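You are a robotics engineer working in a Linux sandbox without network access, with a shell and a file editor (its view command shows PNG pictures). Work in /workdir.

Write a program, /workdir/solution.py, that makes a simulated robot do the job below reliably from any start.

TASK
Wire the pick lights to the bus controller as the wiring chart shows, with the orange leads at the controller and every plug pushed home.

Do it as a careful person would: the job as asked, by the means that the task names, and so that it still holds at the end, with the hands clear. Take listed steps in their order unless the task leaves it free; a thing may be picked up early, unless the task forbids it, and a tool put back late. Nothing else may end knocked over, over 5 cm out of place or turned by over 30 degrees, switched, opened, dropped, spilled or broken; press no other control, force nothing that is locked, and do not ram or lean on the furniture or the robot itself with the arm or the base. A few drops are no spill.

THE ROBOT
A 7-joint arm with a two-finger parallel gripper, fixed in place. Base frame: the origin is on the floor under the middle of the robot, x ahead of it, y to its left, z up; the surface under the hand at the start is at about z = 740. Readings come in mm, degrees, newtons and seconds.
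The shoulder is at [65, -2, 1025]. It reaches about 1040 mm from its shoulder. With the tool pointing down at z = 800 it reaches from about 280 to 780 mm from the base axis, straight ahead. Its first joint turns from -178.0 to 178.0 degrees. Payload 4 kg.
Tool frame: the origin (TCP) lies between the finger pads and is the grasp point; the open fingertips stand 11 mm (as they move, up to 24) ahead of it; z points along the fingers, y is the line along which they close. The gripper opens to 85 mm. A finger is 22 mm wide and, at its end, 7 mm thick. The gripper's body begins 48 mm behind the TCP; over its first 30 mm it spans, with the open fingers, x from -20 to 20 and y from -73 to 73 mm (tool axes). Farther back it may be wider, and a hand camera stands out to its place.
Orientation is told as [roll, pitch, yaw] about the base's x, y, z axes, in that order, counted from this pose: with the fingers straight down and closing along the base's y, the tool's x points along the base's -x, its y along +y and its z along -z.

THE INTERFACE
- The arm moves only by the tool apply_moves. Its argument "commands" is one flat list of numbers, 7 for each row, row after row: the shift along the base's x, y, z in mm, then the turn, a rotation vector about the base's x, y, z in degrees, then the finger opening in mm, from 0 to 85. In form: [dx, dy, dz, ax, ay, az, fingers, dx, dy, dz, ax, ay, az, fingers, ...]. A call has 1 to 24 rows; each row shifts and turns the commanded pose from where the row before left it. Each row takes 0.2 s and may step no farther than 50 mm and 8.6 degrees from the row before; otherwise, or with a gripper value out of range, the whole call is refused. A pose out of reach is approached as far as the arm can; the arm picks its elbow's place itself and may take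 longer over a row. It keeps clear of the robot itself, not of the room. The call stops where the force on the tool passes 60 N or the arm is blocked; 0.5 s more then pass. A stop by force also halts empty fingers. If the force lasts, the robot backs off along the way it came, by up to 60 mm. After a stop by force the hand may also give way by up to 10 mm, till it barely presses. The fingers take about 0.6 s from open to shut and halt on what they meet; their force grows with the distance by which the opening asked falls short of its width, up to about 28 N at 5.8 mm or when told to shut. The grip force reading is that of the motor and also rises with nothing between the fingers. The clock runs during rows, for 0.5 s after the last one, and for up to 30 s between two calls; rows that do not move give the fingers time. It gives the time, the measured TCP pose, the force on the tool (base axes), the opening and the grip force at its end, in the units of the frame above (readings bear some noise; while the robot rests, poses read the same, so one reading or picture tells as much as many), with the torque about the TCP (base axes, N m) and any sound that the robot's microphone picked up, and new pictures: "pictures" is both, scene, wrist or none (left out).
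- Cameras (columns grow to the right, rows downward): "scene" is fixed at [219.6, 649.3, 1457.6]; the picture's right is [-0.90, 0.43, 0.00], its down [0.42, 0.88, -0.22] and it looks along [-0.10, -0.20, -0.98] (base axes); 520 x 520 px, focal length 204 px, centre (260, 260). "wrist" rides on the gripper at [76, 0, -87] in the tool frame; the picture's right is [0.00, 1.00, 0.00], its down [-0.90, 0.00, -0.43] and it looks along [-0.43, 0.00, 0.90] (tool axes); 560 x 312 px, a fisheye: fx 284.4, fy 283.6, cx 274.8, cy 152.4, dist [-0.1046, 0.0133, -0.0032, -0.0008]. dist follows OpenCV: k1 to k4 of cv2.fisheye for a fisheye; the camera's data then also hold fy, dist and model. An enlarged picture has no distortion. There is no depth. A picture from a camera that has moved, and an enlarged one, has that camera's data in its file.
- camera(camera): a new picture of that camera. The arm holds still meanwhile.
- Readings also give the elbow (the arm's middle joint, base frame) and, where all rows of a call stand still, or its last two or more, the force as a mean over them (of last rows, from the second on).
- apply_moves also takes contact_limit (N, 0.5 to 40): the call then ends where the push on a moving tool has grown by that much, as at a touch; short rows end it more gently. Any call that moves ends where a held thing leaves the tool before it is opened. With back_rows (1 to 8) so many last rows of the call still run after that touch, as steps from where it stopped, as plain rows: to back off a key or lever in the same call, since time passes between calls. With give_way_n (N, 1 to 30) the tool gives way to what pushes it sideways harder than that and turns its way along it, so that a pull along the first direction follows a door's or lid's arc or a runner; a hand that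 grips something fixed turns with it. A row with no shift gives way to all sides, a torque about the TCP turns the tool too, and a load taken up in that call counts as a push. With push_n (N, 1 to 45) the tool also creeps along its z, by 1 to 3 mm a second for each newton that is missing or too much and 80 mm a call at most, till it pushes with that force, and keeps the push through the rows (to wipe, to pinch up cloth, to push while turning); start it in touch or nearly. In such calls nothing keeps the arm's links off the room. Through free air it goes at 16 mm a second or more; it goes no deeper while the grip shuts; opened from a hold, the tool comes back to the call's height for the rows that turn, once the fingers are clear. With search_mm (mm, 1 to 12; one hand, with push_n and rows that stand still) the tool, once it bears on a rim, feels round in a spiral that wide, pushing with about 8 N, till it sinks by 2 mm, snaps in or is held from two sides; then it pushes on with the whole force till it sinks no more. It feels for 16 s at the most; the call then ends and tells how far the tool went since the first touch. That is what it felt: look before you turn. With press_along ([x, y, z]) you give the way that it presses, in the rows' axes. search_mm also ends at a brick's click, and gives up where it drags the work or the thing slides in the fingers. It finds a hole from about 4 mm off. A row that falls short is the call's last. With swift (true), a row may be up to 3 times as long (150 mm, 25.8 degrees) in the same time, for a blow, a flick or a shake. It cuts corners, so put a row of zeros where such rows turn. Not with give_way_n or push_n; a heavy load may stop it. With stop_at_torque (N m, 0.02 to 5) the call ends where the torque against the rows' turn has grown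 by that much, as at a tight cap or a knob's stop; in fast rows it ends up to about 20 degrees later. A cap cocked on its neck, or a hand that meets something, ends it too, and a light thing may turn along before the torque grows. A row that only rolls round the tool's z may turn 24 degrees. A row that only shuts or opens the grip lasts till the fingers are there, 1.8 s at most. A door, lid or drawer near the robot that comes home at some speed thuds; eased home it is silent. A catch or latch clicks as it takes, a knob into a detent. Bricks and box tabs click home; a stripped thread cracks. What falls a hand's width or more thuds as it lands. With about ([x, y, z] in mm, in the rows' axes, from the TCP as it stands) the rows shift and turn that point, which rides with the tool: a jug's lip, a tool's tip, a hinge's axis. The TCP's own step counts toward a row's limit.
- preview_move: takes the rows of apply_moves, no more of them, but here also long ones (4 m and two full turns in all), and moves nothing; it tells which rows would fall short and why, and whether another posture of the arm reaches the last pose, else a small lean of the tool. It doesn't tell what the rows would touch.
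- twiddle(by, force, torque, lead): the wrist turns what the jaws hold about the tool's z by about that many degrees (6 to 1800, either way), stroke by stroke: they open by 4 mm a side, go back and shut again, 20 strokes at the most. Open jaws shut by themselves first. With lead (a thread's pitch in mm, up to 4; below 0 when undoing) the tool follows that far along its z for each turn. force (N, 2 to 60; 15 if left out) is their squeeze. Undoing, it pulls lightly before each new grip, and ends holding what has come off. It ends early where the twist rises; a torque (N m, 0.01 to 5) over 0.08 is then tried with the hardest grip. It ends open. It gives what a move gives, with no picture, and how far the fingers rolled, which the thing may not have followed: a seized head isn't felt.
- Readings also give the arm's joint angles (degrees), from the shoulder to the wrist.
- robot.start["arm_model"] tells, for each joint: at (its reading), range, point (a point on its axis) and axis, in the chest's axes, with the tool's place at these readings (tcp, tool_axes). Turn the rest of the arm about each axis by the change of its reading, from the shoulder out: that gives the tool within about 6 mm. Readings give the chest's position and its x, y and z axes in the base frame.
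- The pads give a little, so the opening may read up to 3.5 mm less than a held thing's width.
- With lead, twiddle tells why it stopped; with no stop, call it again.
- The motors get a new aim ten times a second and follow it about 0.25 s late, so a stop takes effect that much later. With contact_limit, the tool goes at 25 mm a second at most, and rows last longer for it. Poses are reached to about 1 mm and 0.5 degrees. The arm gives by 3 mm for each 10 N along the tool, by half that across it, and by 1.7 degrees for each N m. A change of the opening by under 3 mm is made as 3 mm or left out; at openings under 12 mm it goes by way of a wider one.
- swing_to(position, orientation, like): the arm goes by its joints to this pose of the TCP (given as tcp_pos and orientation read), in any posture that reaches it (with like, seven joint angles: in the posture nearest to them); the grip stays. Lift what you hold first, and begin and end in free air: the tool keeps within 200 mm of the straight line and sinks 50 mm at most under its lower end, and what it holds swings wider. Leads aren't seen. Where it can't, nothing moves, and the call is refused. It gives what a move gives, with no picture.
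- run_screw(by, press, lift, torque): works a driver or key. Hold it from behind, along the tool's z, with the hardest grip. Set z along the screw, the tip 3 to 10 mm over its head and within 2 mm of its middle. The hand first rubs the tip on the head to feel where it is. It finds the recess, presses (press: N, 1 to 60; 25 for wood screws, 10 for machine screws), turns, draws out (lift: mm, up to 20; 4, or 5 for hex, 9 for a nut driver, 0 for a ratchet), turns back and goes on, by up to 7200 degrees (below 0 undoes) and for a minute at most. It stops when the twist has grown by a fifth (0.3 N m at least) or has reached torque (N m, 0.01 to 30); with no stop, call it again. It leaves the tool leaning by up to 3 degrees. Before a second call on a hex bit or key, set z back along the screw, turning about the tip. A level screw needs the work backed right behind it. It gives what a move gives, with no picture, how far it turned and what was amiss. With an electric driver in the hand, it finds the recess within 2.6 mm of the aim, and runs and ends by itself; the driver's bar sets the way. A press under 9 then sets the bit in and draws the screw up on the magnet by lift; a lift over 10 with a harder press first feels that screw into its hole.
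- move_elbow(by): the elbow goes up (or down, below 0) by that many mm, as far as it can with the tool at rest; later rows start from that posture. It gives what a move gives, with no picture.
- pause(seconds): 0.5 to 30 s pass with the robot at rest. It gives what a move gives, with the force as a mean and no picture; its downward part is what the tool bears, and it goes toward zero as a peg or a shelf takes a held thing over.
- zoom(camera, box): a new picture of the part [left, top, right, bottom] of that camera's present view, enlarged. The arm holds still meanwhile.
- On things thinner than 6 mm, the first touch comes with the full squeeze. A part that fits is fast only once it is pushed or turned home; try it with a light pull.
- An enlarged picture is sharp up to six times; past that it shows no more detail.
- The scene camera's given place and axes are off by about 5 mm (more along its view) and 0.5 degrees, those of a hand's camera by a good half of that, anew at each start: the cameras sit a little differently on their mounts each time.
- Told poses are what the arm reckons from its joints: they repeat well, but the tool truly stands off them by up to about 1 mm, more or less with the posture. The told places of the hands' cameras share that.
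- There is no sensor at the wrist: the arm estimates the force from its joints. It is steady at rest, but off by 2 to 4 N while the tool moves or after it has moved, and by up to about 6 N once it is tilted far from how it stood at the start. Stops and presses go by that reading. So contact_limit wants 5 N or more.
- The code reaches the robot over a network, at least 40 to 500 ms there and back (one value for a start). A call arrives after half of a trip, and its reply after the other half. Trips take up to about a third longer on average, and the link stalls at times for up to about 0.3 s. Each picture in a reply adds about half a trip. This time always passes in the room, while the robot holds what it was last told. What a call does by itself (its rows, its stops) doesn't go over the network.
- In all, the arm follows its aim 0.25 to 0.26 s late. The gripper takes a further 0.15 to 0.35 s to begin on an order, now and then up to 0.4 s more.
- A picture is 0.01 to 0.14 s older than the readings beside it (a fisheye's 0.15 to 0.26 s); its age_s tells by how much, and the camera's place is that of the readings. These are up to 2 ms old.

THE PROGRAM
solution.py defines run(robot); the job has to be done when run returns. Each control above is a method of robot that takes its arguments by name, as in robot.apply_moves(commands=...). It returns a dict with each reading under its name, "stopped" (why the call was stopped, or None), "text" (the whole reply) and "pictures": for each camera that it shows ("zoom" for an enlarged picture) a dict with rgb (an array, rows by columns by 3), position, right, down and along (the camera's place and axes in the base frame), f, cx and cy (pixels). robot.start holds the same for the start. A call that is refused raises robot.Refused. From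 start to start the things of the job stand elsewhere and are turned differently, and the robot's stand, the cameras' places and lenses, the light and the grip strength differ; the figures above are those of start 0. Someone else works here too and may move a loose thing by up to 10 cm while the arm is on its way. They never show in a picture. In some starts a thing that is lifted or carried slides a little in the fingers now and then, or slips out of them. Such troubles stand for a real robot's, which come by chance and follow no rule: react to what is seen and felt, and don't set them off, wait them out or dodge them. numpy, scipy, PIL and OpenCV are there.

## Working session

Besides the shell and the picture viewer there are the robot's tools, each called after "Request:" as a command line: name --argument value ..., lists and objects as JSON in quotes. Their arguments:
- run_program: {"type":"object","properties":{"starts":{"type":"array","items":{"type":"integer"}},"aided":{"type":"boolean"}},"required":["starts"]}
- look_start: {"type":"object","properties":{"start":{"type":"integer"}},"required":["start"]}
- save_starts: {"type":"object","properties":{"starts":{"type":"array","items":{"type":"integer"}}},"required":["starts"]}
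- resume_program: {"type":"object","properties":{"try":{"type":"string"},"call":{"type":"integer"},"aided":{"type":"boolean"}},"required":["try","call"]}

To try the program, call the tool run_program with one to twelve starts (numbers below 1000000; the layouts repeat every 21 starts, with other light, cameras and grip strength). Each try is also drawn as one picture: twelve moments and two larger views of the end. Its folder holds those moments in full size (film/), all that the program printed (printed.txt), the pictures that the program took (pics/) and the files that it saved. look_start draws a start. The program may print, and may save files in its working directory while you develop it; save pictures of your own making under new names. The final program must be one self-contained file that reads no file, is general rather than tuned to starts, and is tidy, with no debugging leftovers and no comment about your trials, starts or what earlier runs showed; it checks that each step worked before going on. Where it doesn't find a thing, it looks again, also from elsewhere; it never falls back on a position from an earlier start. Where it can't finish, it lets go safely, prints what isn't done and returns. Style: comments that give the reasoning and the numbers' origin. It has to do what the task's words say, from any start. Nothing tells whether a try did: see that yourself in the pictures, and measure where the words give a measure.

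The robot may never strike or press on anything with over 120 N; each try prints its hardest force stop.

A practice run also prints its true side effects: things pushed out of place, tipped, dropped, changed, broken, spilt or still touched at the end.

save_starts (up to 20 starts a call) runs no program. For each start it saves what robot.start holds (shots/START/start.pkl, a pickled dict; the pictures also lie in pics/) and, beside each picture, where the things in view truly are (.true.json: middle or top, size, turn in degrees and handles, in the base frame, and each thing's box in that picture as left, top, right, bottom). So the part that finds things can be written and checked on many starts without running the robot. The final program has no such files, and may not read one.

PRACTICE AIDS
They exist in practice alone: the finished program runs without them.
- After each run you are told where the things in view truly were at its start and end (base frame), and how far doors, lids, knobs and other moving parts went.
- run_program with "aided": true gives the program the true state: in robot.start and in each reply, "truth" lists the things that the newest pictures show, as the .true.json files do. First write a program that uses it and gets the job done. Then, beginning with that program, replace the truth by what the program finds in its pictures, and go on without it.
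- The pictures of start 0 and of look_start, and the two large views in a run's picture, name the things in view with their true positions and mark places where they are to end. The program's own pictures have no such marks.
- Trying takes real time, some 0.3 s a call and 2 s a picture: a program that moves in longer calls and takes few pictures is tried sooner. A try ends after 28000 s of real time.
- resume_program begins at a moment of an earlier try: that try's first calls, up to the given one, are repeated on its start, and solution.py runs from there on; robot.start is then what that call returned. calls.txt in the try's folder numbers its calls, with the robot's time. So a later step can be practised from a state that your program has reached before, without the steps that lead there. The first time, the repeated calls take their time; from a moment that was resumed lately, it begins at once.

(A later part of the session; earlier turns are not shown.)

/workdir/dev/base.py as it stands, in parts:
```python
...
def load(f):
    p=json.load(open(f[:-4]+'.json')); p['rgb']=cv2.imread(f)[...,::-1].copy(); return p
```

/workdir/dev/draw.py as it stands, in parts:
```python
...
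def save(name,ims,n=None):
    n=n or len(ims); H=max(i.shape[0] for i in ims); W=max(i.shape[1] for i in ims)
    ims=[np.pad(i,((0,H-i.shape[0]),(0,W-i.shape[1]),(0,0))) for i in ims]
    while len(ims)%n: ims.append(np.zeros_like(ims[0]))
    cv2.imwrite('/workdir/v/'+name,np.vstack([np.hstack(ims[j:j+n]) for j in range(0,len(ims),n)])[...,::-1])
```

```bash
cd /workdir && sed -n 1280,1693p solution.py
```

```text
FIRM_PUSH = 20.0         # twice the friction of a latched plug
GIVE = 0.55              # mm by which the arm yields to each newton of a level push


class Job:
    def __init__(self, arm, rail, links):
        self.arm, self.rail, self.links = arm, rail, links
        self.colours = {socket: colour for *ends, colour in links for socket in ends}
        self.other_end = {ends[k]: ends[1 - k] for *ends, _ in links for k in (0, 1)}
        self.seated = {}        # socket: colour of the plug in it
        self.doubtful = set()   # sockets that need a look
        self.standing_out = {}  # socket: whether its plug was last seen short of home
        self.pushed = []        # sockets whose plug was pushed again, once for each time
        self.loose = []         # the plugs on the bench, as last seen
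        self.pairs = []         # the plugs that share a cable, as last seen
        self.failures = []      # places where a plug could not be taken
        self.dragged = []       # where leads were gripped and dragged since a plug was last taken
        self.held = None        # the plug between the fingers, in the tool's axes

    # -- looking

    def open_sockets(self, colour):
        return [s for s in range(12) if self.colours[s] == colour and s not in self.seated]

    def others(self, plug):
        seated = [seated_plug(self.rail, *entry) for entry in self.seated.items()]
        return seated + [p for p in self.loose if np.linalg.norm((p.centre - plug.centre)[:2]) > 12]

    def survey(self, attempt):
        """Finds the loose plugs from up to three places above the bench, which differ from
        attempt to attempt. Gives the pictures."""
        arm, rail = self.arm, self.rail
        ahead, aside = ((-150, 0), (-90, 135), (-220, -135), (-60, -70), (-240, 70))[attempt % 5]
        stations = np.array([270.0, 0.0, -270.0]) + aside
        known = [rail.place(plug.centre)[1] for plug in self.loose]
        wanted = {min(stations, key=lambda s: abs(s - left)) for left in known}
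        if attempt:
            wanted = set(stations)
        side = np.sign(rail.place(arm.position)[1])
        tops, found = [], {colour: [] for colour in LEAD_COLOURS}
        for left in sorted(stations, key=lambda s: (s not in wanted, -side * s)):
            view = arm.look_down(rail.point(ahead, left, 0), rail.yaw, 380, 280)
            tops.append(TopView(view, rail, self.seated))
            for colour in LEAD_COLOURS:
                for plug, sureness in find_plugs(tops[-1], colour):
                    steep = unit(view.origin - plug.centre)[2]
                    if rail.place(plug.centre)[0] > -BENCH_DEPTH - 60:
                        found[colour] = distinct(found[colour] + [(plug, sureness * steep ** 2)])
            wanted.discard(left)
            if not wanted and all(sum(sureness > 0.5 for _, sureness in found[c])
                                  >= len(self.open_sockets(c)) for c in LEAD_COLOURS):
                break
        self.loose = [plug for colour in LEAD_COLOURS
                      for plug, _ in found[colour][:len(self.open_sockets(colour))]]
        return tops

    def next_step(self, tops):
        """The plug to take next and its socket. A lead with one end in is finished first."""
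        rail, leads, mates, pairs = self.rail, [], [], []
        for colour in LEAD_COLOURS:
            loose = [plug for plug in self.loose if plug.colour == colour]
            if not loose:
                continue
            waiting = [s for s in self.open_sockets(colour) if self.other_end[s] in self.seated]
            ends = [seated_plug(rail, self.other_end[s], colour) for s in waiting] + loose
            ranked = rank_pairings(tops, ends, len(waiting + self.open_sockets(colour)), self.pairs)
            for i, j in next(way for _, way in ranked if all(j >= len(waiting) for _, j in way)):
                if j < len(ends):
                    pairs.append((ends[i], ends[j]))
                if i < len(waiting) and j < len(ends):
                    mates.append((ends[j], waiting[i]))
                elif len(waiting) <= i < len(ends):     # an unseen end comes out when it is pulled
                    leads.append((ends[i], ends[j if j < len(ends) else i]))
        self.pairs = pairs
        if mates:
            return min(mates, key=lambda mate: self.failed_at(mate[0]))
        if not leads:
            raise Mishap("no loose plug is in sight")

        def awkward(plug):
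            view = max((top.view for top in tops), key=lambda v: unit(v.origin - plug.centre)[2])
            return (is_covered(view, plug)
                    or choose_lean(self.arm.chain, rail, plug, self.others(plug)) is None)

        links = [link for link in self.links if self.seated.keys().isdisjoint(link[:2])]
        return plan_order(rail, leads, links, awkward, self.failed_at)

    def failed_at(self, plug):
        return sum(np.linalg.norm((plug.centre - place)[:2]) < 10 for place in self.failures)

    def find_again(self, plug):
        """A close picture from above, and the plug as it shows there."""
        view = self.arm.look_down(plug.centre, self.rail.yaw, 250, 150)
        top = TopView(view, self.rail, self.seated)
        for found, _ in find_plugs(top, plug.colour):
            if np.linalg.norm(found.centre - plug.centre) < 15:
                return top, found
        body = plane_grid(plug.centre, *plug.axes.T[:2], range(-12, 13, 4), range(-6, 7, 3))
        if (view.sample(view.tint(plug.colour), body) > 0.2).mean() < 0.5:
            raise Mishap("the plug is no longer where it was seen")
        return top, plug

    def look_round(self, plug, mate):
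        """The plug's surroundings, from three pictures that take in its whole lead."""
        rail = self.rail
        ends = [end.points([-90, 0, 0]) for end in (plug, mate or plug)]
        ahead, left, _ = rail.place(np.mean(ends, 0))
        middle = rail.point(np.clip(ahead, -170, -100), left, 0)
        side = 125 * np.sign(rail.place(self.arm.position)[1] - left + 0.1)
        views = [self.arm.look_down(middle, rail.yaw, 350, 240, back, aside)
                 for back, aside in ((0, 0), (180, side), (180, -side))]
        return Surroundings(views, rail, middle, plug, mate, self.others(plug))

    def gaps(self, pair):
        """For the four sockets of a pair of modules: how far each plug stands out from home, or
        None where there is none. Unless all are plainly seen, a second picture is taken."""
        arm, rail, middle = self.arm, self.rail, module_left(2 * pair + 0.5)
        best = {socket: (0.0, None) for socket in range(4 * pair, 4 * pair + 4)}
        for back, aside, lean in ((110, 0, 8), (160, -50 * np.sign(middle + 1), 22)):
            eye = rail.point(-back, middle + aside, 250)
            arm.travel(*arm.camera_pose(eye, facing(rail.yaw, lean)))
            view = arm.zoom(rail.box([-50, 0], [middle - 95, middle + 95], [SOCKET_HEIGHT]))
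            for socket, fit in fit_seated(view, rail, {s: self.colours[s] for s in best}).items():
                best[socket] = max(best[socket], fit, key=lambda fit: fit[0])
            if min(share for share, _ in best.values()) > 0.7:
                break
        return {socket: gap for socket, (_, gap) in best.items()}

    def inspect(self):
        """Looks at the doubtful sockets, and pushes home any plug that stands out. Even a latched
        plug creeps out by a few mm, and silently, if a finger brushes its cable."""
        pair = min(self.doubtful) // 4
        gaps = self.gaps(pair)
        self.doubtful -= gaps.keys()
        for socket, gap in gaps.items():
            self.seated.pop(socket, None)
            if gap is not None:
                self.seated[socket] = self.colours[socket]
                self.standing_out[socket] = gap > HOME_GAP + SLANT_GAP * (socket in self.pushed)
        for socket in gaps.keys() & self.seated.keys():
            if self.standing_out[socket] and self.pushed.count(socket) < 4:
                self.doubtful.update(self.seated.keys() & {socket - 1, socket, socket + 1})
                self.push_home(socket, gaps[socket])

    # -- moves

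    def approach(self, position, tool, opening=PICK_OPENING):
        """Comes to the hovering place before a grasp pose, from above."""
        hover = position - HOVER * tool[:, 2]
        above = np.r_[hover[:2], max(hover[2], self.rail.bench + 150)]
        self.arm.opening = opening
        self.arm.travel(above, tool)
        self.arm.path((hover, tool))
        if self.arm.off(hover, tool) > 6:
            raise Mishap("the arm did not reach the place")

    def lower_and_grip(self, position, tool):
        arm = self.arm
        arm.path((position - 45 * tool[:, 2], tool), position - 24 * tool[:, 2], step=25)
        arm.path((position, tool), step=5, contact_limit=9)
        if arm.off(position) > 4:
            raise Mishap("the fingers came down on something")
        arm.grip(0)

    def let_go(self, came_from=None):
        """Opens the fingers, no wider than is needed, and draws them back along themselves. Over
        the other leads they open wide, which frees a plug that a cable has wedged between them.
        A cable that a drag has pressed against a finger would ride up with it and come taut,
        so the hand then goes back over the pose that it came from."""
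        arm = self.arm
        self.held = None
        if arm.opening == 0:
            arm.grip(PICK_OPENING if arm.width > 8 else CABLE_OPENING)
            way = [(arm.position - (40 if came_from is None else 25) * arm.tool[:, 2], arm.tool)]
            if came_from is not None:
                way.append((came_from[0] - 55 * came_from[1][:, 2], came_from[1]))
            arm.path(*way, step=15)
            arm.opening = 2 * PICK_OPENING
        rise = max(self.rail.bench + 135 - arm.position[2], 0)
        arm.path(arm.position + rise * arm.tool[:, 2] / arm.tool[2, 2], step=20)

    def shift_lead(self, around, plug, anchor):
        """Drags a plug out into the open. Tells whether there was a way to do that."""
        arm = self.arm
        plan = plan_shift(arm.chain, around, plug, self.others(plug), anchor, self.dragged)
        if plan is None:
            return False
        start, end, opening = plan
        self.dragged.append(start[0] + FINGERTIP * start[1][:, 2])
        self.approach(*start, opening)
        self.lower_and_grip(*start)
        # A seated plug comes out at about 12 N: the drag is slow and ends at half of that.
        if arm.width > 1:
            arm.path(start[0] + 5 * UP, (end[0] + 2 * UP, end[1]), end, step=3.5, contact_limit=6.5)
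        self.let_go(came_from=start)
        return True

    def pick(self, top, plug, lean, along):
        """Takes a plug from the bench by its flanks, so far ahead of its middle. Without along,
        its surroundings have not been looked into, and it must lie free. Tells whether
        something may lie over its front."""
        arm, rail = self.arm, self.rail
        self.approach(*grasp_pose(plug.points([along or 0, 0, 0]), plug.yaw, lean, rail.bench + 2))
        view = arm.zoom(plug.points(SIGNS * [50, 50, 0]))
        seen, share = locate(view, plug, top.view.origin)
        moved = np.linalg.norm((seen.centre - plug.centre)[:2])
        if share < 0.5 or (along is not None and moved > 12):
            raise Mishap("the plug is no longer where it was seen")
        if along is None and is_covered(view, seen):
            raise Mishap("a cable lies over the plug")
        floor = rail.bench + (2.0 if strays(view, seen, -20, 16, 25) < 10 else OVER_CABLE)
        self.lower_and_grip(*grasp_pose(seen.points([along or 0, 0, 0]), seen.yaw, lean,
                                        max(floor, seen.centre[2] - 6)))
        if abs(arm.width - 2 * BODY[1]) > 1.5:
            raise Mishap(f"the fingers shut to {arm.width:.1f} mm, which is not a plug's width")
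        # The flat pads centre the plug and square it; only its pitch stays as it was.
        forward = unit(arm.tool.T @ seen.axes[:, 0] * [1, 0, 1])
        self.held = Plug(seen.colour, (seen.centre - arm.position) @ arm.tool * [1, 0, 1],
                         np.c_[forward, [0, 1, 0], np.cross(forward, [0, 1, 0])])
        return strays(view, seen, 8, 45, 11) > 10

    def in_hand(self):
        arm, held = self.arm, self.held
        return Plug(held.colour, arm.position + arm.tool @ held.centre, arm.tool @ held.axes)

    def pose_for(self, centre, axes=None):
        """The tool pose that puts the held plug there, with these axes or square to the face."""
        tool = (turned(self.rail.yaw * UP) if axes is None else axes) @ self.held.axes.T
        return centre - tool @ self.held.centre, tool

    def check_hold(self):
        if abs(self.arm.width - 2 * BODY[1]) > 3:
            self.held = None
            raise Mishap("the plug slipped out of the fingers")

    def measure_hold(self):
        """Finds the held plug in a picture. Between the pads it can only slide and pitch."""
        arm, guess = self.arm, self.in_hand()
        view = arm.zoom(guess.points(SIGNS * [38, 22, 10]))
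        view.allow_for_glare(guess.colour)
        slips = itertools.product((0, -7, 7), [0], (0, -6), [0], (0, 15, -15), [0])
        plug, share = best_fit(view, map(guess.moved, np.array(list(slips))), (4, 1, 3, 1, 10, 1))
        if share < 0.55:
            raise Mishap("the plug was not seen between the fingers")
        self.held = Plug(plug.colour, (plug.centre - arm.position) @ arm.tool,
                         arm.tool.T @ plug.axes)

    def carry(self, socket, tip_covered):
        """Brings the held plug in front of a socket, with its tip 12 mm from the face. If
        something lies over its tip, it is first drawn back from under that."""
        arm, rail, plug = self.arm, self.rail, self.in_hand()
        drawn = plug.centre + 4 * UP - (26 if tip_covered else 4) * heading(plug.yaw)
        ahead, left, _ = rail.place(drawn)
        lifted = rail.point(min(ahead, -60), left, CARRY_HEIGHT)
        arm.path(self.pose_for(drawn, plug.axes), self.pose_for(lifted, plug.axes), step=15)
        self.check_hold()
        arm.travel(*self.pose_for(rail.point(-65, socket_left(socket), CARRY_HEIGHT)), step=20)
        self.check_hold()
        before = rail.socket(socket) - (TIP[0] + 12) * rail.ahead
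        arm.path(self.pose_for(before + 25 * UP), self.pose_for(before), step=12)
        self.check_hold()

    def press(self, travel, latched=False):
        """Goes so far toward the face, and on by steps till the latch has snapped and the push
        is firm, or nothing gives. The arm is then relaxed, or it would spring forward once it
        lets go. Tells whether the latch snapped."""
        arm, ahead = self.arm, self.rail.ahead
        arm.heard("snap")
        aim = arm.position @ ahead
        for push in (travel + 11 * GIVE, 4, 4, 4):
            count = int(push / 3.5) + 1
            arm.rows([arm.row(push / count * ahead)] * count + [arm.row()])
            aim += push
            latched |= arm.heard("snap")
            firm = latched and -arm.force @ ahead > FIRM_PUSH
            if firm or arm.reply["stopped"] or (self.held is not None and not self.entered()):
                break
        arm.rows([arm.row(-np.clip(aim - arm.position @ ahead - 1, 0, 20) * ahead), arm.row()])
        return latched

    def entered(self):
        """Whether the held plug's tip is deep enough in a socket to stay there."""
        return self.rail.place(self.in_hand().points([TIP[0], 0, 0]))[0] > 4

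    def insert(self, socket):
        """Pushes the held plug into the socket in front of it. Tells whether it latched. A plug
        that meets the rim may slide in the fingers, so only a picture tells where it is then."""
        arm, rail = self.arm, self.rail
        home = seated_plug(rail, socket, self.held.colour)
        for higher in (0.3, 0.3, 1.3, -0.7):
            self.measure_hold()
            at_latch = self.pose_for(home.centre - LATCH_GAP * rail.ahead)
            if arm.chain.slack(*at_latch) < 8 or not has_room(rail, at_latch, []):
                raise Mishap("the plug has slid too far in the fingers")
            arm.path(self.pose_for(home.centre - 16 * rail.ahead + higher * UP), step=8)
            self.check_hold()
            if self.press(16):
                return True
            self.measure_hold()
            if self.entered():
                return False
            arm.path(arm.position - 12 * rail.ahead, step=8)
            self.check_hold()
        raise Mishap("the plug did not enter the socket")

    def push_home(self, socket, gap):
        """Pushes a plug that stands out. It is held by its flanks, which squares it, and lifted a
        little against the sag from its cable. If the friction of that grip has proved too weak,
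        the fingers shut on the boot instead, where their edges bear on the back of the body."""
        arm, rail = self.arm, self.rail
        by_boot = gap > (2 if socket in self.pushed else LATCH_GAP - 1.5)
        self.pushed.append(socket)
        behind, lower, leans = ((BODY[0] + FINGER_HALF_WIDTH, 8, (5, 12, 20, 30)) if by_boot
                                else (0, 6, (12, 20, 30)))
        place = rail.socket(socket) - (gap + BODY[0] + behind + 2) * rail.ahead
        poses = [grasp_pose(place, rail.yaw, lean, place[2] - lower) for lean in leans]
        pose = next((pose for pose in poses if arm.chain.slack(*pose) > 30), poses[-1])
        self.approach(*pose)
        self.lower_and_grip(*pose)
        arm.path(arm.position + 2.5 * UP)
        self.press(gap + 2 * by_boot, latched=not by_boot)
        self.let_go()

    def set_down(self, place):
        """Lays a held plug on the bench again, so that it does not fall."""
        arm, rail = self.arm, self.rail
        ahead, left, _ = rail.place(place)
        spot, _ = self.pose_for(rail.point(min(ahead, -70), left, BODY[2] + 3), self.in_hand().axes)
        clear = arm.position - 15 * rail.ahead
        arm.path(clear, clear - 10 * rail.ahead + 30 * UP, spot + (CARRY_HEIGHT - 10) * UP, step=20)
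        arm.path(spot, step=5, contact_limit=8)

    def plug_in(self, plug, socket):
        """One try at a plug: it goes into its socket, or is dragged to where it can be taken.
        After three drags, or where none is possible, it is taken as it lies."""
        mate = next((pair[1 - pair.index(plug)] for pair in self.pairs if plug in pair), None)
        top, plug = self.find_again(plug)
        leans = {x: choose_lean(self.arm.chain, self.rail, plug, self.others(plug), socket, x)
                 for x in (0, -7, -12)}
        along = None
        if leans[0] is None or is_covered(top.view, plug) or self.failed_at(plug):
            around = self.look_round(plug, mate)
            room, along = max(
                ((min(around.room(plug.points([x, 0, 0]), plug.yaw, PICK_OPENING, True), 4), x)
                 for x, lean in leans.items() if lean is not None), default=(0, 0))
            blocked = (room < 1 or self.failed_at(plug) > 1) and len(self.dragged) % 4 < 3
            anchored = mate is not None and self.other_end[socket] in self.seated
            anchor = mate.points([BOOT[1][0], 0, 0]) if anchored else None
            if (leans[along] is None or blocked) and self.shift_lead(around, plug, anchor):
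                return
        if leans[along or 0] is None:
            raise Mishap("there is no room to take the plug")
        self.dragged = []
        self.carry(socket, self.pick(top, plug, leans[along or 0], along))
        self.doubtful.add(socket)
        if self.insert(socket):
            self.doubtful.discard(socket)
        self.seated[socket] = plug.colour
        self.let_go()

    def wire(self):
        """Plugs in lead by lead, with a fresh look at the bench before each plug, and ends with
        a look at all sockets. It gives up after five times as many turns as there are plugs."""
        attempt, checked = 0, False
        for turn in range(80):
            plug, ending = None, len(self.seated) == 12 or turn >= 60
            try:
                if not self.arm.is_flipped():
                    self.stand_clear()
                    self.arm.flip_wrist()
                if self.arm.heard("pop") or (ending and not checked):   # a pop: a plug came out
                    self.doubtful.update(self.seated)
                checked = ending
                if self.doubtful:
                    self.inspect()
                    continue
                if checked:
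                    return
                tops = self.survey(attempt)
                attempt = 0 if len(self.loose) + len(self.seated) == 12 else attempt + 1
                if attempt % 5 == 2:                # a missing plug may be in its socket
                    self.doubtful.update(range(12))
                if (attempt == 0 or attempt > 2) and "pop" not in self.arm.sounds:
                    plug, socket = self.next_step(tops)
                    self.plug_in(plug, socket)
            except (Mishap, self.arm.robot.Refused):
                if plug is not None:
                    self.failures.append(plug.centre)
                if self.held is not None:
                    self.set_down(plug.centre)
                self.let_go()

    def stand_clear(self):
        self.let_go()
        self.arm.travel(self.rail.point(-170, 0, 280), facing(self.rail.yaw, 10))


def run(robot):
    arm = Arm(robot)
    first_view = View(arm.lens, gain=arm.gain)
    try:
        arm.flip_wrist()
        rail = measure_rail(arm, find_rail(arm, first_view))
        job = Job(arm, rail, read_chart(arm, rail))
    except Trouble as trouble:
        print(f"Nothing is wired: {trouble}.")
        return
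    job.wire()
    job.stand_clear()
    faults = [f"{socket_name(s)} has no plug" for s in range(12) if s not in job.seated]
    faults += [f"{socket_name(s)} may not be home" for s in job.seated
               if job.standing_out.get(s, True)]
    print(f"Not finished: {'; '.join(faults)}." if faults
          else "All six leads are in as the chart shows, and every plug is home.")
```

```bash
cd /workdir && python3 - <<'E'
from PIL import Image, ImageDraw
import glob
ss=[20,87,88,90,91,92,93,94,98,100,101,104]
W,H=600,280
for part in (0,1):
    m=Image.new('RGB',(2*W,3*H))
    for i,s in enumerate(ss[part*6:part*6+6]):
        im=Image.open(f'runs/042_start{s}/film.png').convert('RGB').crop((660,630,1280,920)).resize((W,H))
        ImageDraw.Draw(im).text((4,4),str(s),fill=(255,0,0))
        m.paste(im,((i%2)*W,(i//2)*H))
    m.save(f'/tmp/final_mosaic{part}.png')
E
```

```text
(no output)
```

View /tmp/final_mosaic0.png

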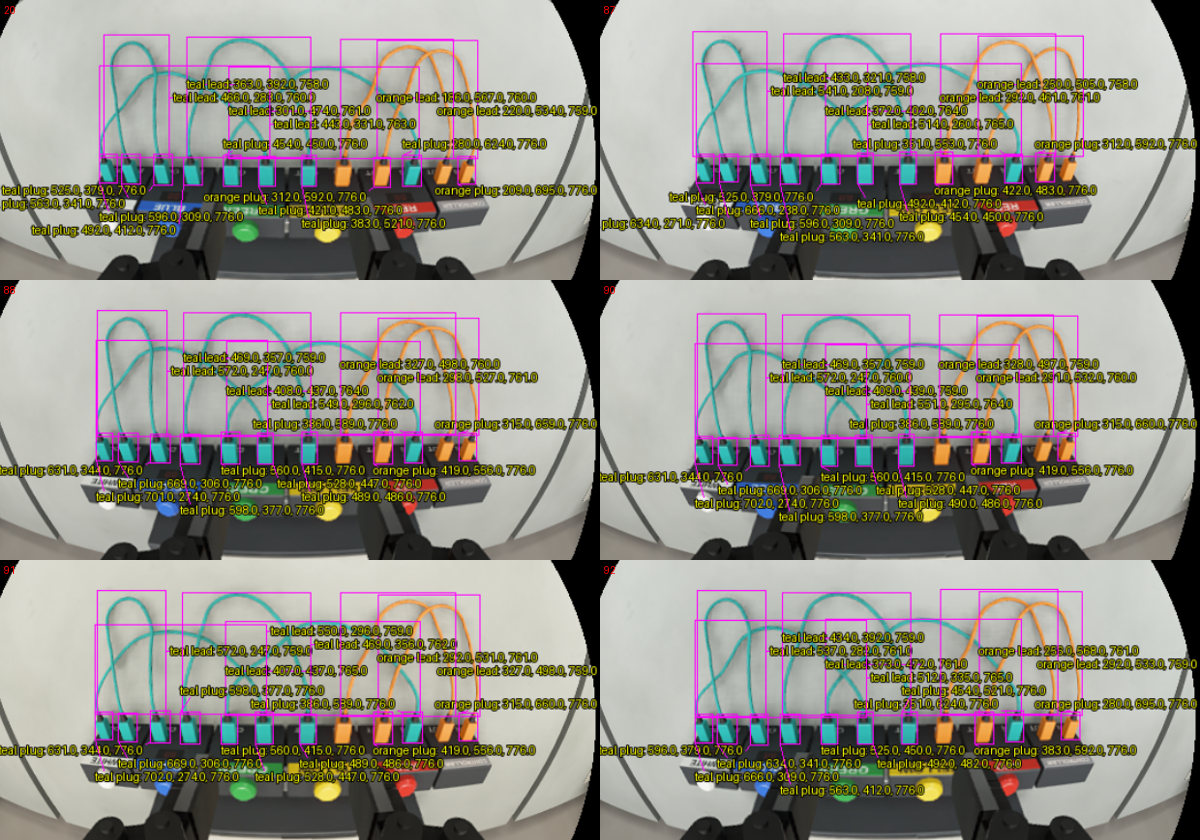

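View /tmp/final_mosaic1.png

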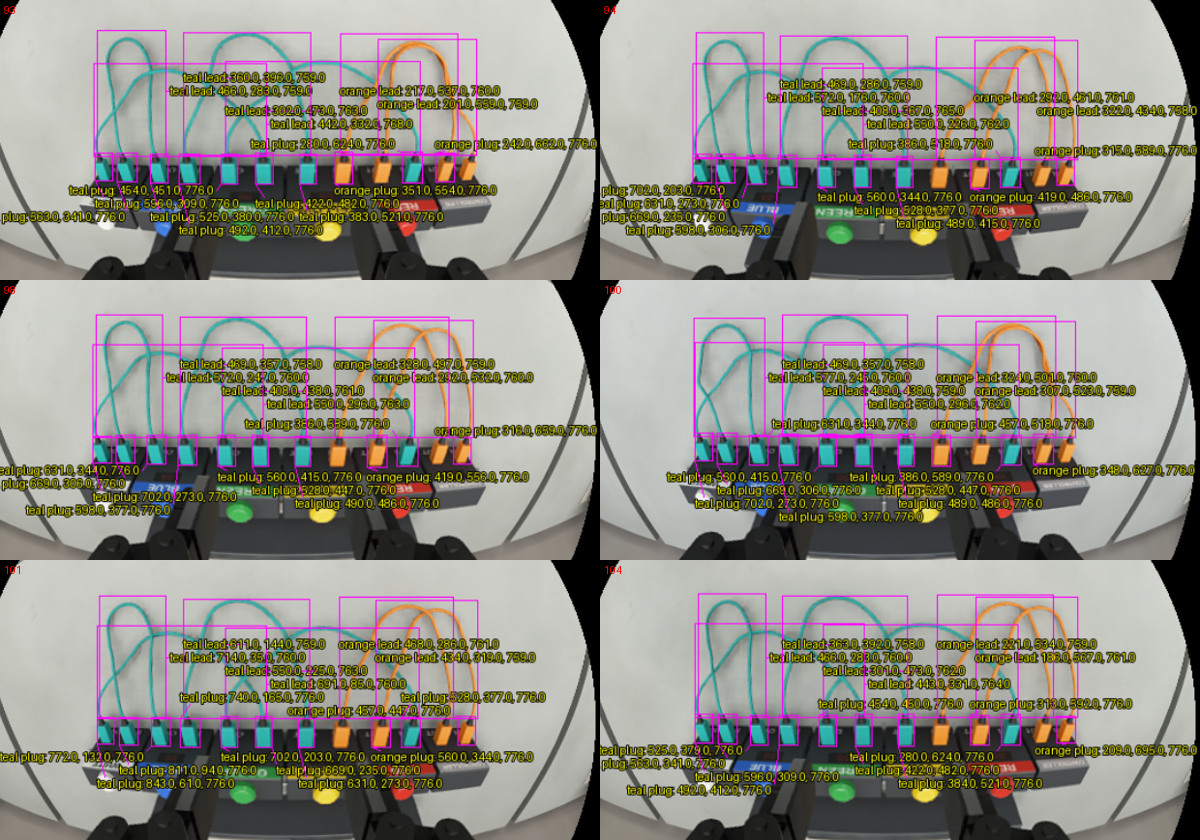

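```bash
cd /workdir && cat runs/042_start92/pics/033_zoom.json 2>/dev/null | head -30; python3 - <<'E'
import glob, json, numpy as np
for s in [94,92,93,100]:
    print('==',s)
    out=[]
    for f in sorted(glob.glob(f'runs/042_start{s}/pics/*_zoom.json')):
        d=json.load(open(f))
        p=d['position']; out.append(f"{f.split('/')[-1][:3]}:z{p[2]:.0f}/f{d['f']:.0f}")
    print(' '.join(out))
E
```

```text
{"position": [154.9, 563.8, 1119.4], "right": [-0.7092, 0.705, 0.0043], "down": [0.608, 0.6085, 0.5099], "along": [0.3568, 0.3642, -0.8603], "f": 339.8, "cx": 283.0, "cy": 418.0, "age_s": 0.194}== 94
010:z865/f1171 013:z890/f1028 015:z889/f1152 017:z890/f1161 020:z940/f1025 022:z890/f1152 024:z889/f1154 027:z890/f1028 029:z1104/f505 032:z1121/f343 034:z1119/f342 037:z1121/f345 039:z998/f420 043:z911/f942 052:z867/f1032 063:z1120/f343 065:z1120/f343 067:z1120/f343 070:z998/f420 073:z911/f941 082:z867/f1034 093:z1120/f343 095:z1120/f343 098:z1120/f342 100:z999/f422 104:z911/f950 112:z866/f1048 122:z1120/f342 125:z1121/f344 127:z1120/f341 129:z998/f420 133:z911/f950 141:z868/f1042 151:z1121/f345 153:z1120/f342 156:z1120/f343 158:z998/f420 161:z911/f935 169:z868/f1040 180:z1121/f345 183:z1120/f343 185:z1119/f343 187:z999/f422 190:z910/f930 198:z867/f1025 208:z1120/f343 210:z1120/f343 213:z1121/f345 215:z998/f420 218:z910/f950 226:z866/f1040 235:z1120/f343 238:z1120/f343 240:z1120/f343 242:z998/f421 245:z911/f943 253:z867/f1036 263:z1120/f343 265:z1120/f342 267:z1120/f342 269:z998/f421 272:z910/f942 280:z867/f1045 291:z1120/f342 293:z1120/f342 295:z998/f420 298:z911/f949 306:z867/f1053 315:z1120/f343 317:z1120/f344 319:z999/f420 322:z910/f948 330:z867/f1038 340:z1120/f344 342:z998/f421 345:z910/f941 352:z866/f1038 363:z990/f620 365:z990/f620 367:z990/f618
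== 92
009:z866/f1171 012:z889/f1034 014:z891/f1174 017:z890/f1151 019:z939/f1024 022:z891/f1164 024:z889/f1152 027:z889/f1028 031:z1107/f502 033:z1119/f340 036:z1121/f341 038:z1120/f339 041:z999/f417 044:z911/f930 053:z867/f1011 065:z1119/f339 067:z1122/f341 070:z1120/f340 073:z998/f417 076:z910/f929 085:z868/f1021 096:z1120/f341 098:z1121/f341 101:z1120/f341 103:z998/f415 107:z910/f916 115:z867/f1018 125:z1120/f341 128:z1120/f341 130:z1120/f341 132:z998/f417 136:z911/f935 144:z868/f1013 152:z990/f613 154:z991/f648 171:z990/f614 173:z991/f649 175:z1119/f339 178:z1121/f341 180:z1120/f338 182:z998/f416 184:z1091/f368 186:z1091/f402 190:z1092/f402 194:z911/f936 202:z868/f1020 212:z1120/f341 214:z1120/f339 216:z1120/f340 219:z998/f416 222:z910/f930 229:z867/f1017 239:z1120/f341 241:z1120/f341 244:z1120/f339 246:z999/f417 248:z1091/f366 250:z1090/f401 252:z1090/f402 264:z1121/f342 266:z1119/f339 269:z1120/f340 271:z998/f417 274:z911/f936 282:z867/f1021 292:z1120/f340 294:z1120/f340 297:z1120/f339 299:z999/f418 302:z911/f936 309:z867/f1018 319:z1120/f341 321:z1120/f340 323:z1120/f341 325:z999/f417 329:z911/f931 336:z867/f1018 346:z1121/f341 348:z1120/f341 350:z1120/f341 352:z998/f416 355:z910/f930 365:z1121/f341 367:z1120/f341 369:z1120/f341 371:z998/f418 374:z910/f930 382:z867/f1019 391:z1120/f339 393:z1120/f340 395:z998/f416 398:z911/f932 406:z868/f1020 415:z1120/f341 417:z1121/f341 419:z999/f543 423:z855/f867 430:z825/f1132 439:z1120/f341 442:z998/f449 445:z910/f924 452:z868/f1020 461:z990/f610 463:z990/f614 466:z990/f614
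== 93
009:z864/f1172 012:z890/f1028 014:z891/f1162 017:z890/f1162 019:z940/f1016 022:z890/f1156 024:z891/f1151 027:z889/f1036 031:z1106/f502 033:z1120/f343 036:z1121/f344 040:z1120/f344 043:z999/f421 046:z910/f932 056:z869/f1017 067:z1120/f342 070:z1120/f342 072:z1120/f342 075:z999/f420 078:z910/f928 087:z867/f1030 098:z1121/f345 100:z1120/f342 103:z1120/f341 105:z999/f421 109:z911/f932 117:z869/f1042 129:z1120/f344 131:z1120/f341 133:z1120/f342 136:z998/f420 139:z911/f940 147:z867/f1034 157:z1120/f343 160:z1121/f342 162:z1120/f342 164:z1000/f453 167:z911/f938 175:z867/f1026 185:z1119/f342 188:z1120/f343 190:z1120/f343 192:z998/f421 196:z910/f931 203:z867/f1028 213:z1120/f341 215:z1120/f342 218:z1121/f341 220:z998/f420 223:z911/f938 231:z867/f1027 240:z1120/f344 243:z1121/f343 245:z997/f417 248:z886/f902 251:z1121/f342 253:z1120/f342 256:z998/f419 258:z1090/f366 261:z1091/f404 263:z1090/f405 266:z886/f900 274:z850/f1188 285:z1120/f344 288:z1121/f342 290:z998/f418 293:z911/f939 301:z866/f1042 310:z1120/f341 312:z998/f419 316:z910/f939 323:z868/f1042 333:z1121/f344 335:z1121/f344 337:z998/f420 340:z910/f938 348:z867/f1034 357:z1120/f344 359:z998/f419 362:z912/f940 370:z868/f1032 374:z867/f1040 376:z868/f963 384:z990/f621 386:z990/f649 388:z1120/f343 390:z1121/f344 392:z1120/f342 394:z999/f422 396:z1090/f366 398:z1090/f405 401:z1090/f407 413:z1120/f343 415:z998/f418 417:z1091/f369 419:z1091/f409 422:z1090/f403 435:z1121/f345 437:z998/f418 439:z1091/f369 441:z1091/f407 445:z1090/f404 448:z910/f960 455:z868/f1074 459:z868/f1081 461:z869/f1000 472:z990/f619 474:z991/f619 476:z990/f618
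== 100
009:z865/f1172 011:z890/f1026 014:z890/f1164 016:z890/f1152 019:z940/f1024 022:z891/f1162 025:z890/f1162 027:z890/f1027 031:z1106/f505 034:z1120/f343 036:z1120/f343 039:z1120/f344 042:z998/f458 045:z911/f944 054:z867/f1042 066:z1120/f343 069:z1120/f345 071:z1119/f343 074:z998/f421 077:z910/f956 086:z867/f1034 094:z990/f621 097:z990/f662 099:z1120/f345 101:z1120/f343 105:z1119/f343 108:z999/f423 111:z911/f957 119:z867/f1038 131:z1120/f344 133:z1120/f343 136:z1120/f344 138:z1000/f426 141:z911/f956 149:z869/f1052 161:z1120/f343 163:z1120/f344 165:z1119/f341 167:z999/f423 172:z911/f962 180:z868/f1054 191:z1121/f344 193:z1119/f344 195:z1120/f345 197:z998/f496 201:z910/f942 209:z868/f1036 218:z1119/f343 221:z1120/f345 223:z1121/f346 225:z998/f419 228:z910/f949 236:z867/f1042 246:z1119/f341 248:z1120/f344 250:z1120/f343 252:z1000/f426 256:z910/f957 263:z868/f1045 274:z1120/f344 276:z1120/f344 278:z997/f420 280:z1091/f369 283:z1090/f403 286:z1090/f407 289:z910/f983 296:z872/f1115 307:z1120/f342 309:z1120/f343 311:z998/f422 314:z910/f957 322:z868/f1059 332:z1119/f343 335:z998/f421 339:z910/f954 346:z868/f1052 354:z990/f624 356:z991/f657 358:z1120/f342 360:z998/f425 363:z910/f957 371:z868/f1042 381:z1120/f343 383:z998/f424 386:z910/f956 394:z868/f1054 404:z1121/f344 406:z997/f423 410:z910/f956 420:z1120/f343 422:z998/f422 424:z1091/f370 426:z1090/f406 429:z1090/f405 442:z1120/f343 444:z998/f422 447:z910/f964 455:z867/f1045 465:z990/f624 467:z990/f622 469:z990/f621
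```

```bash
cd /workdir && python3 - <<'E'
import glob, json, numpy as np
def kind(d):
    z,f=d['position'][2],d['f']
    if z>1110: return 's'           # survey
    if z>1080: return 'r'           # look round
    if z>995: return 'f'            # find again
    if z>980: return 'I'            # inspect
    if z>880 or (z>845 and f<900): return 'P'   # pick hover
    return 'M'                      # hold measured
for s in [20,87,88,90,91,92,93,94,98,100,101,104]:
    fs=sorted(glob.glob(f'runs/042_start{s}/pics/*_zoom.json'))[9:]
    seq=''.join(kind(json.load(open(f))) for f in fs)
    import re
    seq=re.sub('s+',' ',seq); seq=re.sub('r+','r',seq)
    print(s,'picks',seq.count('P'),seq)
E
python3 - <<'E'
from PIL import Image, ImageDraw
items=[(92,n) for n in (136,144,152,171,173,182,194,355,365,371,374)]+[(93,n) for n in (248,258,362,370,374,376,384,394,448,455,459,461)]+[(100,n) for n in (86,94,108,346,354,360,410,422,447)]
W=200
m=Image.new('RGB',(8*W,4*W))
import os
for i,(s,n) in enumerate(items):
    im=Image.open(f'/workdir/runs/042_start{s}/pics/{n:03d}_zoom.png').convert('RGB'); im.thumbnail((W,W))
    ImageDraw.Draw(im).text((3,3),f'{s}:{n}',fill=(255,0,0))
    m.paste(im,((i%8)*W,(i//8)*W))
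m.save('/tmp/retakes.png')
E
```

```text
20 picks 11  fPM fPM fPM fPM fPM fPM fPM fPM fPM fr fMM fPM fPMIII
87 picks 12  fPM fPM fPM fPM fPM fPM fPM frPM fPM fPM fPM fPMIII
88 picks 12  fPM fPM fPM fPM fPM fPM fPM fPM fPM fPM fr fr fPM fPMIII
90 picks 12  fPM fPM fPM fPM frPM fPM frPM fr fPM fPMMM fPM fPM fPMIII
91 picks 13  fPM fPM fPM fPM fPM frPP fPM fPM fPM fPM fPM fr fPMIII
92 picks 14  fPM fPM fPM fPMIIII frPM fPM fr fPM fPM fPM fP fPM fPM fPM fPMIII
93 picks 14  fPM fPM fPM fPM fPM fPM fPM fP frPM fPM fPM fPM fPMMMII fr fr frPMMMIII
94 picks 12  fPM fPM fPM fPM fPM fPM fPM fPM fPM fPM fPM fPMIII
98 picks 11  fPM fPM fPM fPM fPM fPM fPM fPM fPM fPM fMM fPMIII
100 picks 15  fPM fPMII fPM fPM fPM fPM fPM fPM frPM fPM fPMII fPM fPM fP fr fPMIII
101 picks 12  fPM fPM fPM fPM fPM fPM fPM fPM fPM fPM fr fPM fPMIII
104 picks 10  fPM fPM fPM fPM fPM fPM fPM fPM fPM fr fMM fMM fPMIII
```

View /tmp/retakes.png

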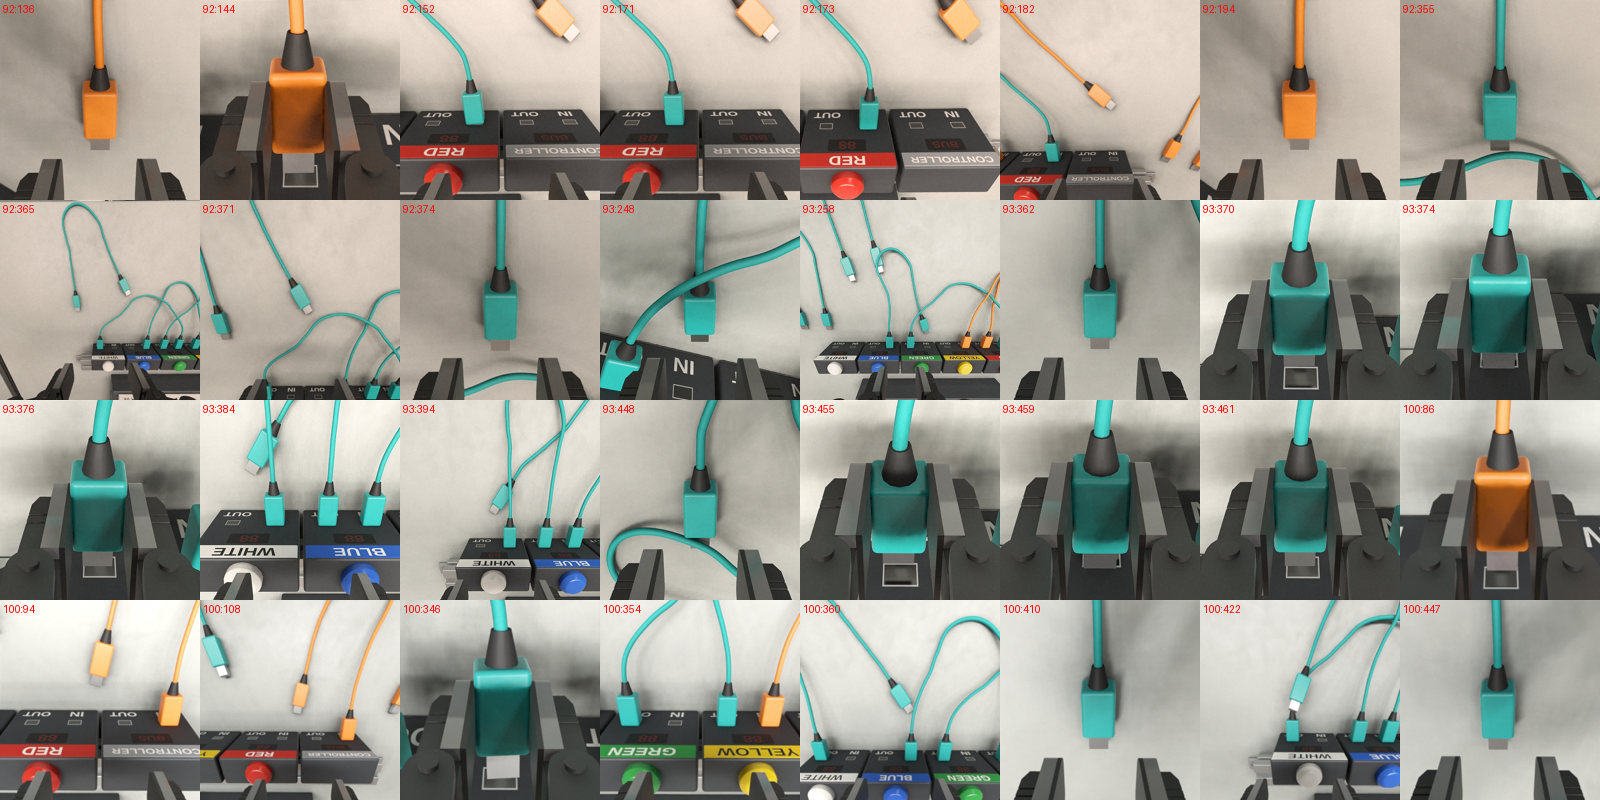

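```bash
cd /workdir && python3 - <<'E'
import glob
def show(s,a,b):
    calls=[l.split() for l in open(f'runs/042_start{s}/calls.txt')]
    zi=[i for i,c in enumerate(calls) if c[3]=='zoom']
    pics=[int(f.split('/')[-1][:3]) for f in sorted(glob.glob(f'runs/042_start{s}/pics/*_zoom.json'))]
    i,j=zi[pics.index(a)],zi[pics.index(b)]
    print(s,a,b,'calls',calls[i][0],'-',calls[j][0],[round(float(calls[k][1])-float(calls[k-1][1]),1) for k in range(i+1,j+1)])
print('normal'); show(94,43,52); show(94,52,63); show(94,82,93)
print('odd'); show(92,144,152); show(92,152,171); show(92,355,365); show(93,248,251); show(93,376,384); show(93,461,472); show(100,86,94); show(100,346,354); show(100,410,420)
E
sed -n 255,352p solution.py; grep -n -i "slip\|slid" runs/041_start{82,102,75,76,85}/dev.txt 2>/dev/null | head
```

```text
normal
94 43 52 calls 35 - 42 [1.5, 1.8, 1.2, 1.8, 1.2, 2.0, 0.1]
94 52 63 calls 42 - 51 [1.1, 2.3, 1.3, 1.0, 1.2, 1.4, 1.2, 1.9, 0.2]
94 82 93 calls 67 - 76 [1.1, 2.2, 1.2, 1.0, 1.2, 1.5, 1.4, 1.8, 0.1]
odd
92 144 152 calls 117 - 124 [2.6, 3.7, 1.9, 1.7, 1.9, 1.7, 0.4]
92 152 171 calls 124 - 141 [1.9, 0.4, 2.5, 2.0, 1.7, 2.1, 1.5, 1.3, 1.7, 1.5, 1.4, 1.3, 1.9, 1.7, 1.5, 1.7, 0.3]
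92 355 365 calls 311 - 320 [1.9, 2.1, 1.5, 2.3, 1.5, 1.7, 1.8, 2.2, 0.4]
93 248 251 calls 210 - 213 [2.1, 2.6, 0.6]
93 376 384 calls 330 - 337 [2.6, 3.8, 1.7, 1.7, 2.0, 2.1, 0.4]
93 461 472 calls 411 - 421 [1.8, 2.5, 1.6, 1.6, 1.4, 1.5, 1.8, 1.6, 3.5, 0.5]
100 86 94 calls 69 - 76 [2.5, 3.5, 1.2, 1.5, 1.7, 1.3, 0.2]
100 346 354 calls 304 - 311 [2.9, 3.5, 1.7, 1.5, 1.7, 2.0, 0.2]
100 410 420 calls 364 - 374 [1.6, 1.9, 1.3, 1.9, 2.5, 1.3, 1.5, 1.5, 1.7, 0.2]
    def __init__(self, robot):
        self.robot = robot
        self.chain = Chain(robot.start)
        self.opening = 85.0
        self.fault = np.zeros(6)
        self.sounds = ""
        self.note(robot.start)
        self.lens = robot.start["pictures"]["wrist"]
        self.gain = colour_cast(np.asarray(self.lens["rgb"], np.float32) / 255)
        view = View(self.lens)
        self.mount = self.tool.T @ (view.origin - self.position), self.tool.T @ view.axes

    def note(self, reply):
        self.reply = reply
        self.sounds += "".join(line for line in reply["text"].splitlines() if "heard" in line)
        self.position = np.array(reply["tcp_pos"], float)
        self.tool = axes_of(reply["orientation"])
        self.force = np.array(reply["force"], float)
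        self.width = reply["gripper_width"]
        self.joints = np.array(reply["joint angles"], float)
        return reply

    def heard(self, sound):
        """Whether there was such a sound since this was last asked."""
        there = sound in self.sounds
        self.sounds = self.sounds.replace(sound, "")
        return there

    def off(self, position, tool=None):
        """How far the tool is from a pose, with a degree counted as a mm."""
        turn = 0 if tool is None else np.linalg.norm(turn_between(self.tool, tool))
        return max(np.linalg.norm(self.position - position), turn)

    def rows(self, rows, **options):
        """Runs rows of shift, turn and opening; a stop ends them."""
        for first in range(0, len(rows), 24):
            flat = [float(x) for row in rows[first:first + 24] for x in row]
            if self.note(self.robot.apply_moves(commands=flat, **options))["stopped"]:
                break
        return self.reply

    def row(self, shift=(0, 0, 0), turn=(0, 0, 0)):
        return [*shift, *turn, self.opening]

    def path(self, *poses, step=45.0, **options):
        """Straight moves through the poses, each a position or a (position, axes) pair."""
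        rows, position, tool = [], self.position, self.tool
        for pose in poses:
            goal, axes = pose if isinstance(pose, tuple) else (pose, tool)
            shift, turn = goal - position, turn_between(tool, axes)
            count = int(max(np.linalg.norm(shift) / step, np.linalg.norm(turn) / 8)) + 1
            rows += [self.row(shift / count, turn / count)] * count
            position, tool = goal, axes
        return self.rows(rows + [self.row()], **options)

    def travel(self, position, tool, **options):
        """A long straight move. The elbow drifts on the way, so it is first set such that
        it is swung out by about the wanted angle on average."""
        now, radius = self.chain.swivel(self.joints)
        then, _ = self.chain.swivel(self.chain.track(self.joints, position, tool))
        if now > 0 and not (30 < then < 68 and now > 25):
            goal = np.clip(self.SWIVEL - (then - now) / 2, 30, 75)
            rise = radius * (np.cos(np.radians(goal)) - np.cos(np.radians(now)))
            if abs(rise) > 10:
                try:
                    self.note(self.robot.move_elbow(by=float(rise)))
                except self.robot.Refused:
                    pass        # the robot then picks the elbow's place itself
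        return self.path((position, tool), **options)

    def grip(self, opening):
        self.opening = float(opening)
        return self.rows([self.row()])

    def is_flipped(self):
        """Whether the arm has the posture that flip_wrist gives it. A move that takes the wrist
        through straight can undo that."""
        return self.joints[5] < 0 < self.chain.swivel(self.joints)[0]

    def flip_wrist(self):
        """As the arm starts, joint 7 is at its end stop just where the camera faces the
        modules. With the wrist flipped it is in mid range there. The flip goes by way of a
        straight wrist, high and close to the base."""
        azimuth = min(bearing(self.position - self.chain.shoulder), 50)
        for joints in ([azimuth, 0, 0, 115, 0, 10, self.joints[6]],
                       [azimuth, 0, 0, 115, -115, -8, 0],
                       [azimuth - 35, 32, -75, 105, -115, -55, -40]):
            for nudge in range(8):      # the robot's planner may refuse one pose and take the next
                like = np.array(joints, float) + nudge * np.array([0, 0, 0, -0.5, 0, 0, 0.7])
                tcp, tool, _, _ = self.chain.forward(like)
                angles = Rotation.from_matrix(tool @ FINGERS_DOWN).as_euler("xyz", degrees=True)
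                try:
                    self.note(self.robot.swing_to(position=tcp.tolist(), like=like.tolist(),
                                                  orientation=angles.tolist()))
                    break
                except self.robot.Refused:
                    continue

runs/041_start82/dev.txt:41:MISHAP in carry the plug slipped out of the fingers
runs/041_start102/dev.txt:40:MISHAP in carry the plug slipped out of the fingers
runs/041_start75/dev.txt:83:MISHAP in insert the plug has slid too far in the fingers
runs/041_start76/dev.txt:502:MISHAP in insert the plug has slid too far in the fingers
runs/041_start85/dev.txt:485:MISHAP in insert the plug has slid too far in the fingers
```

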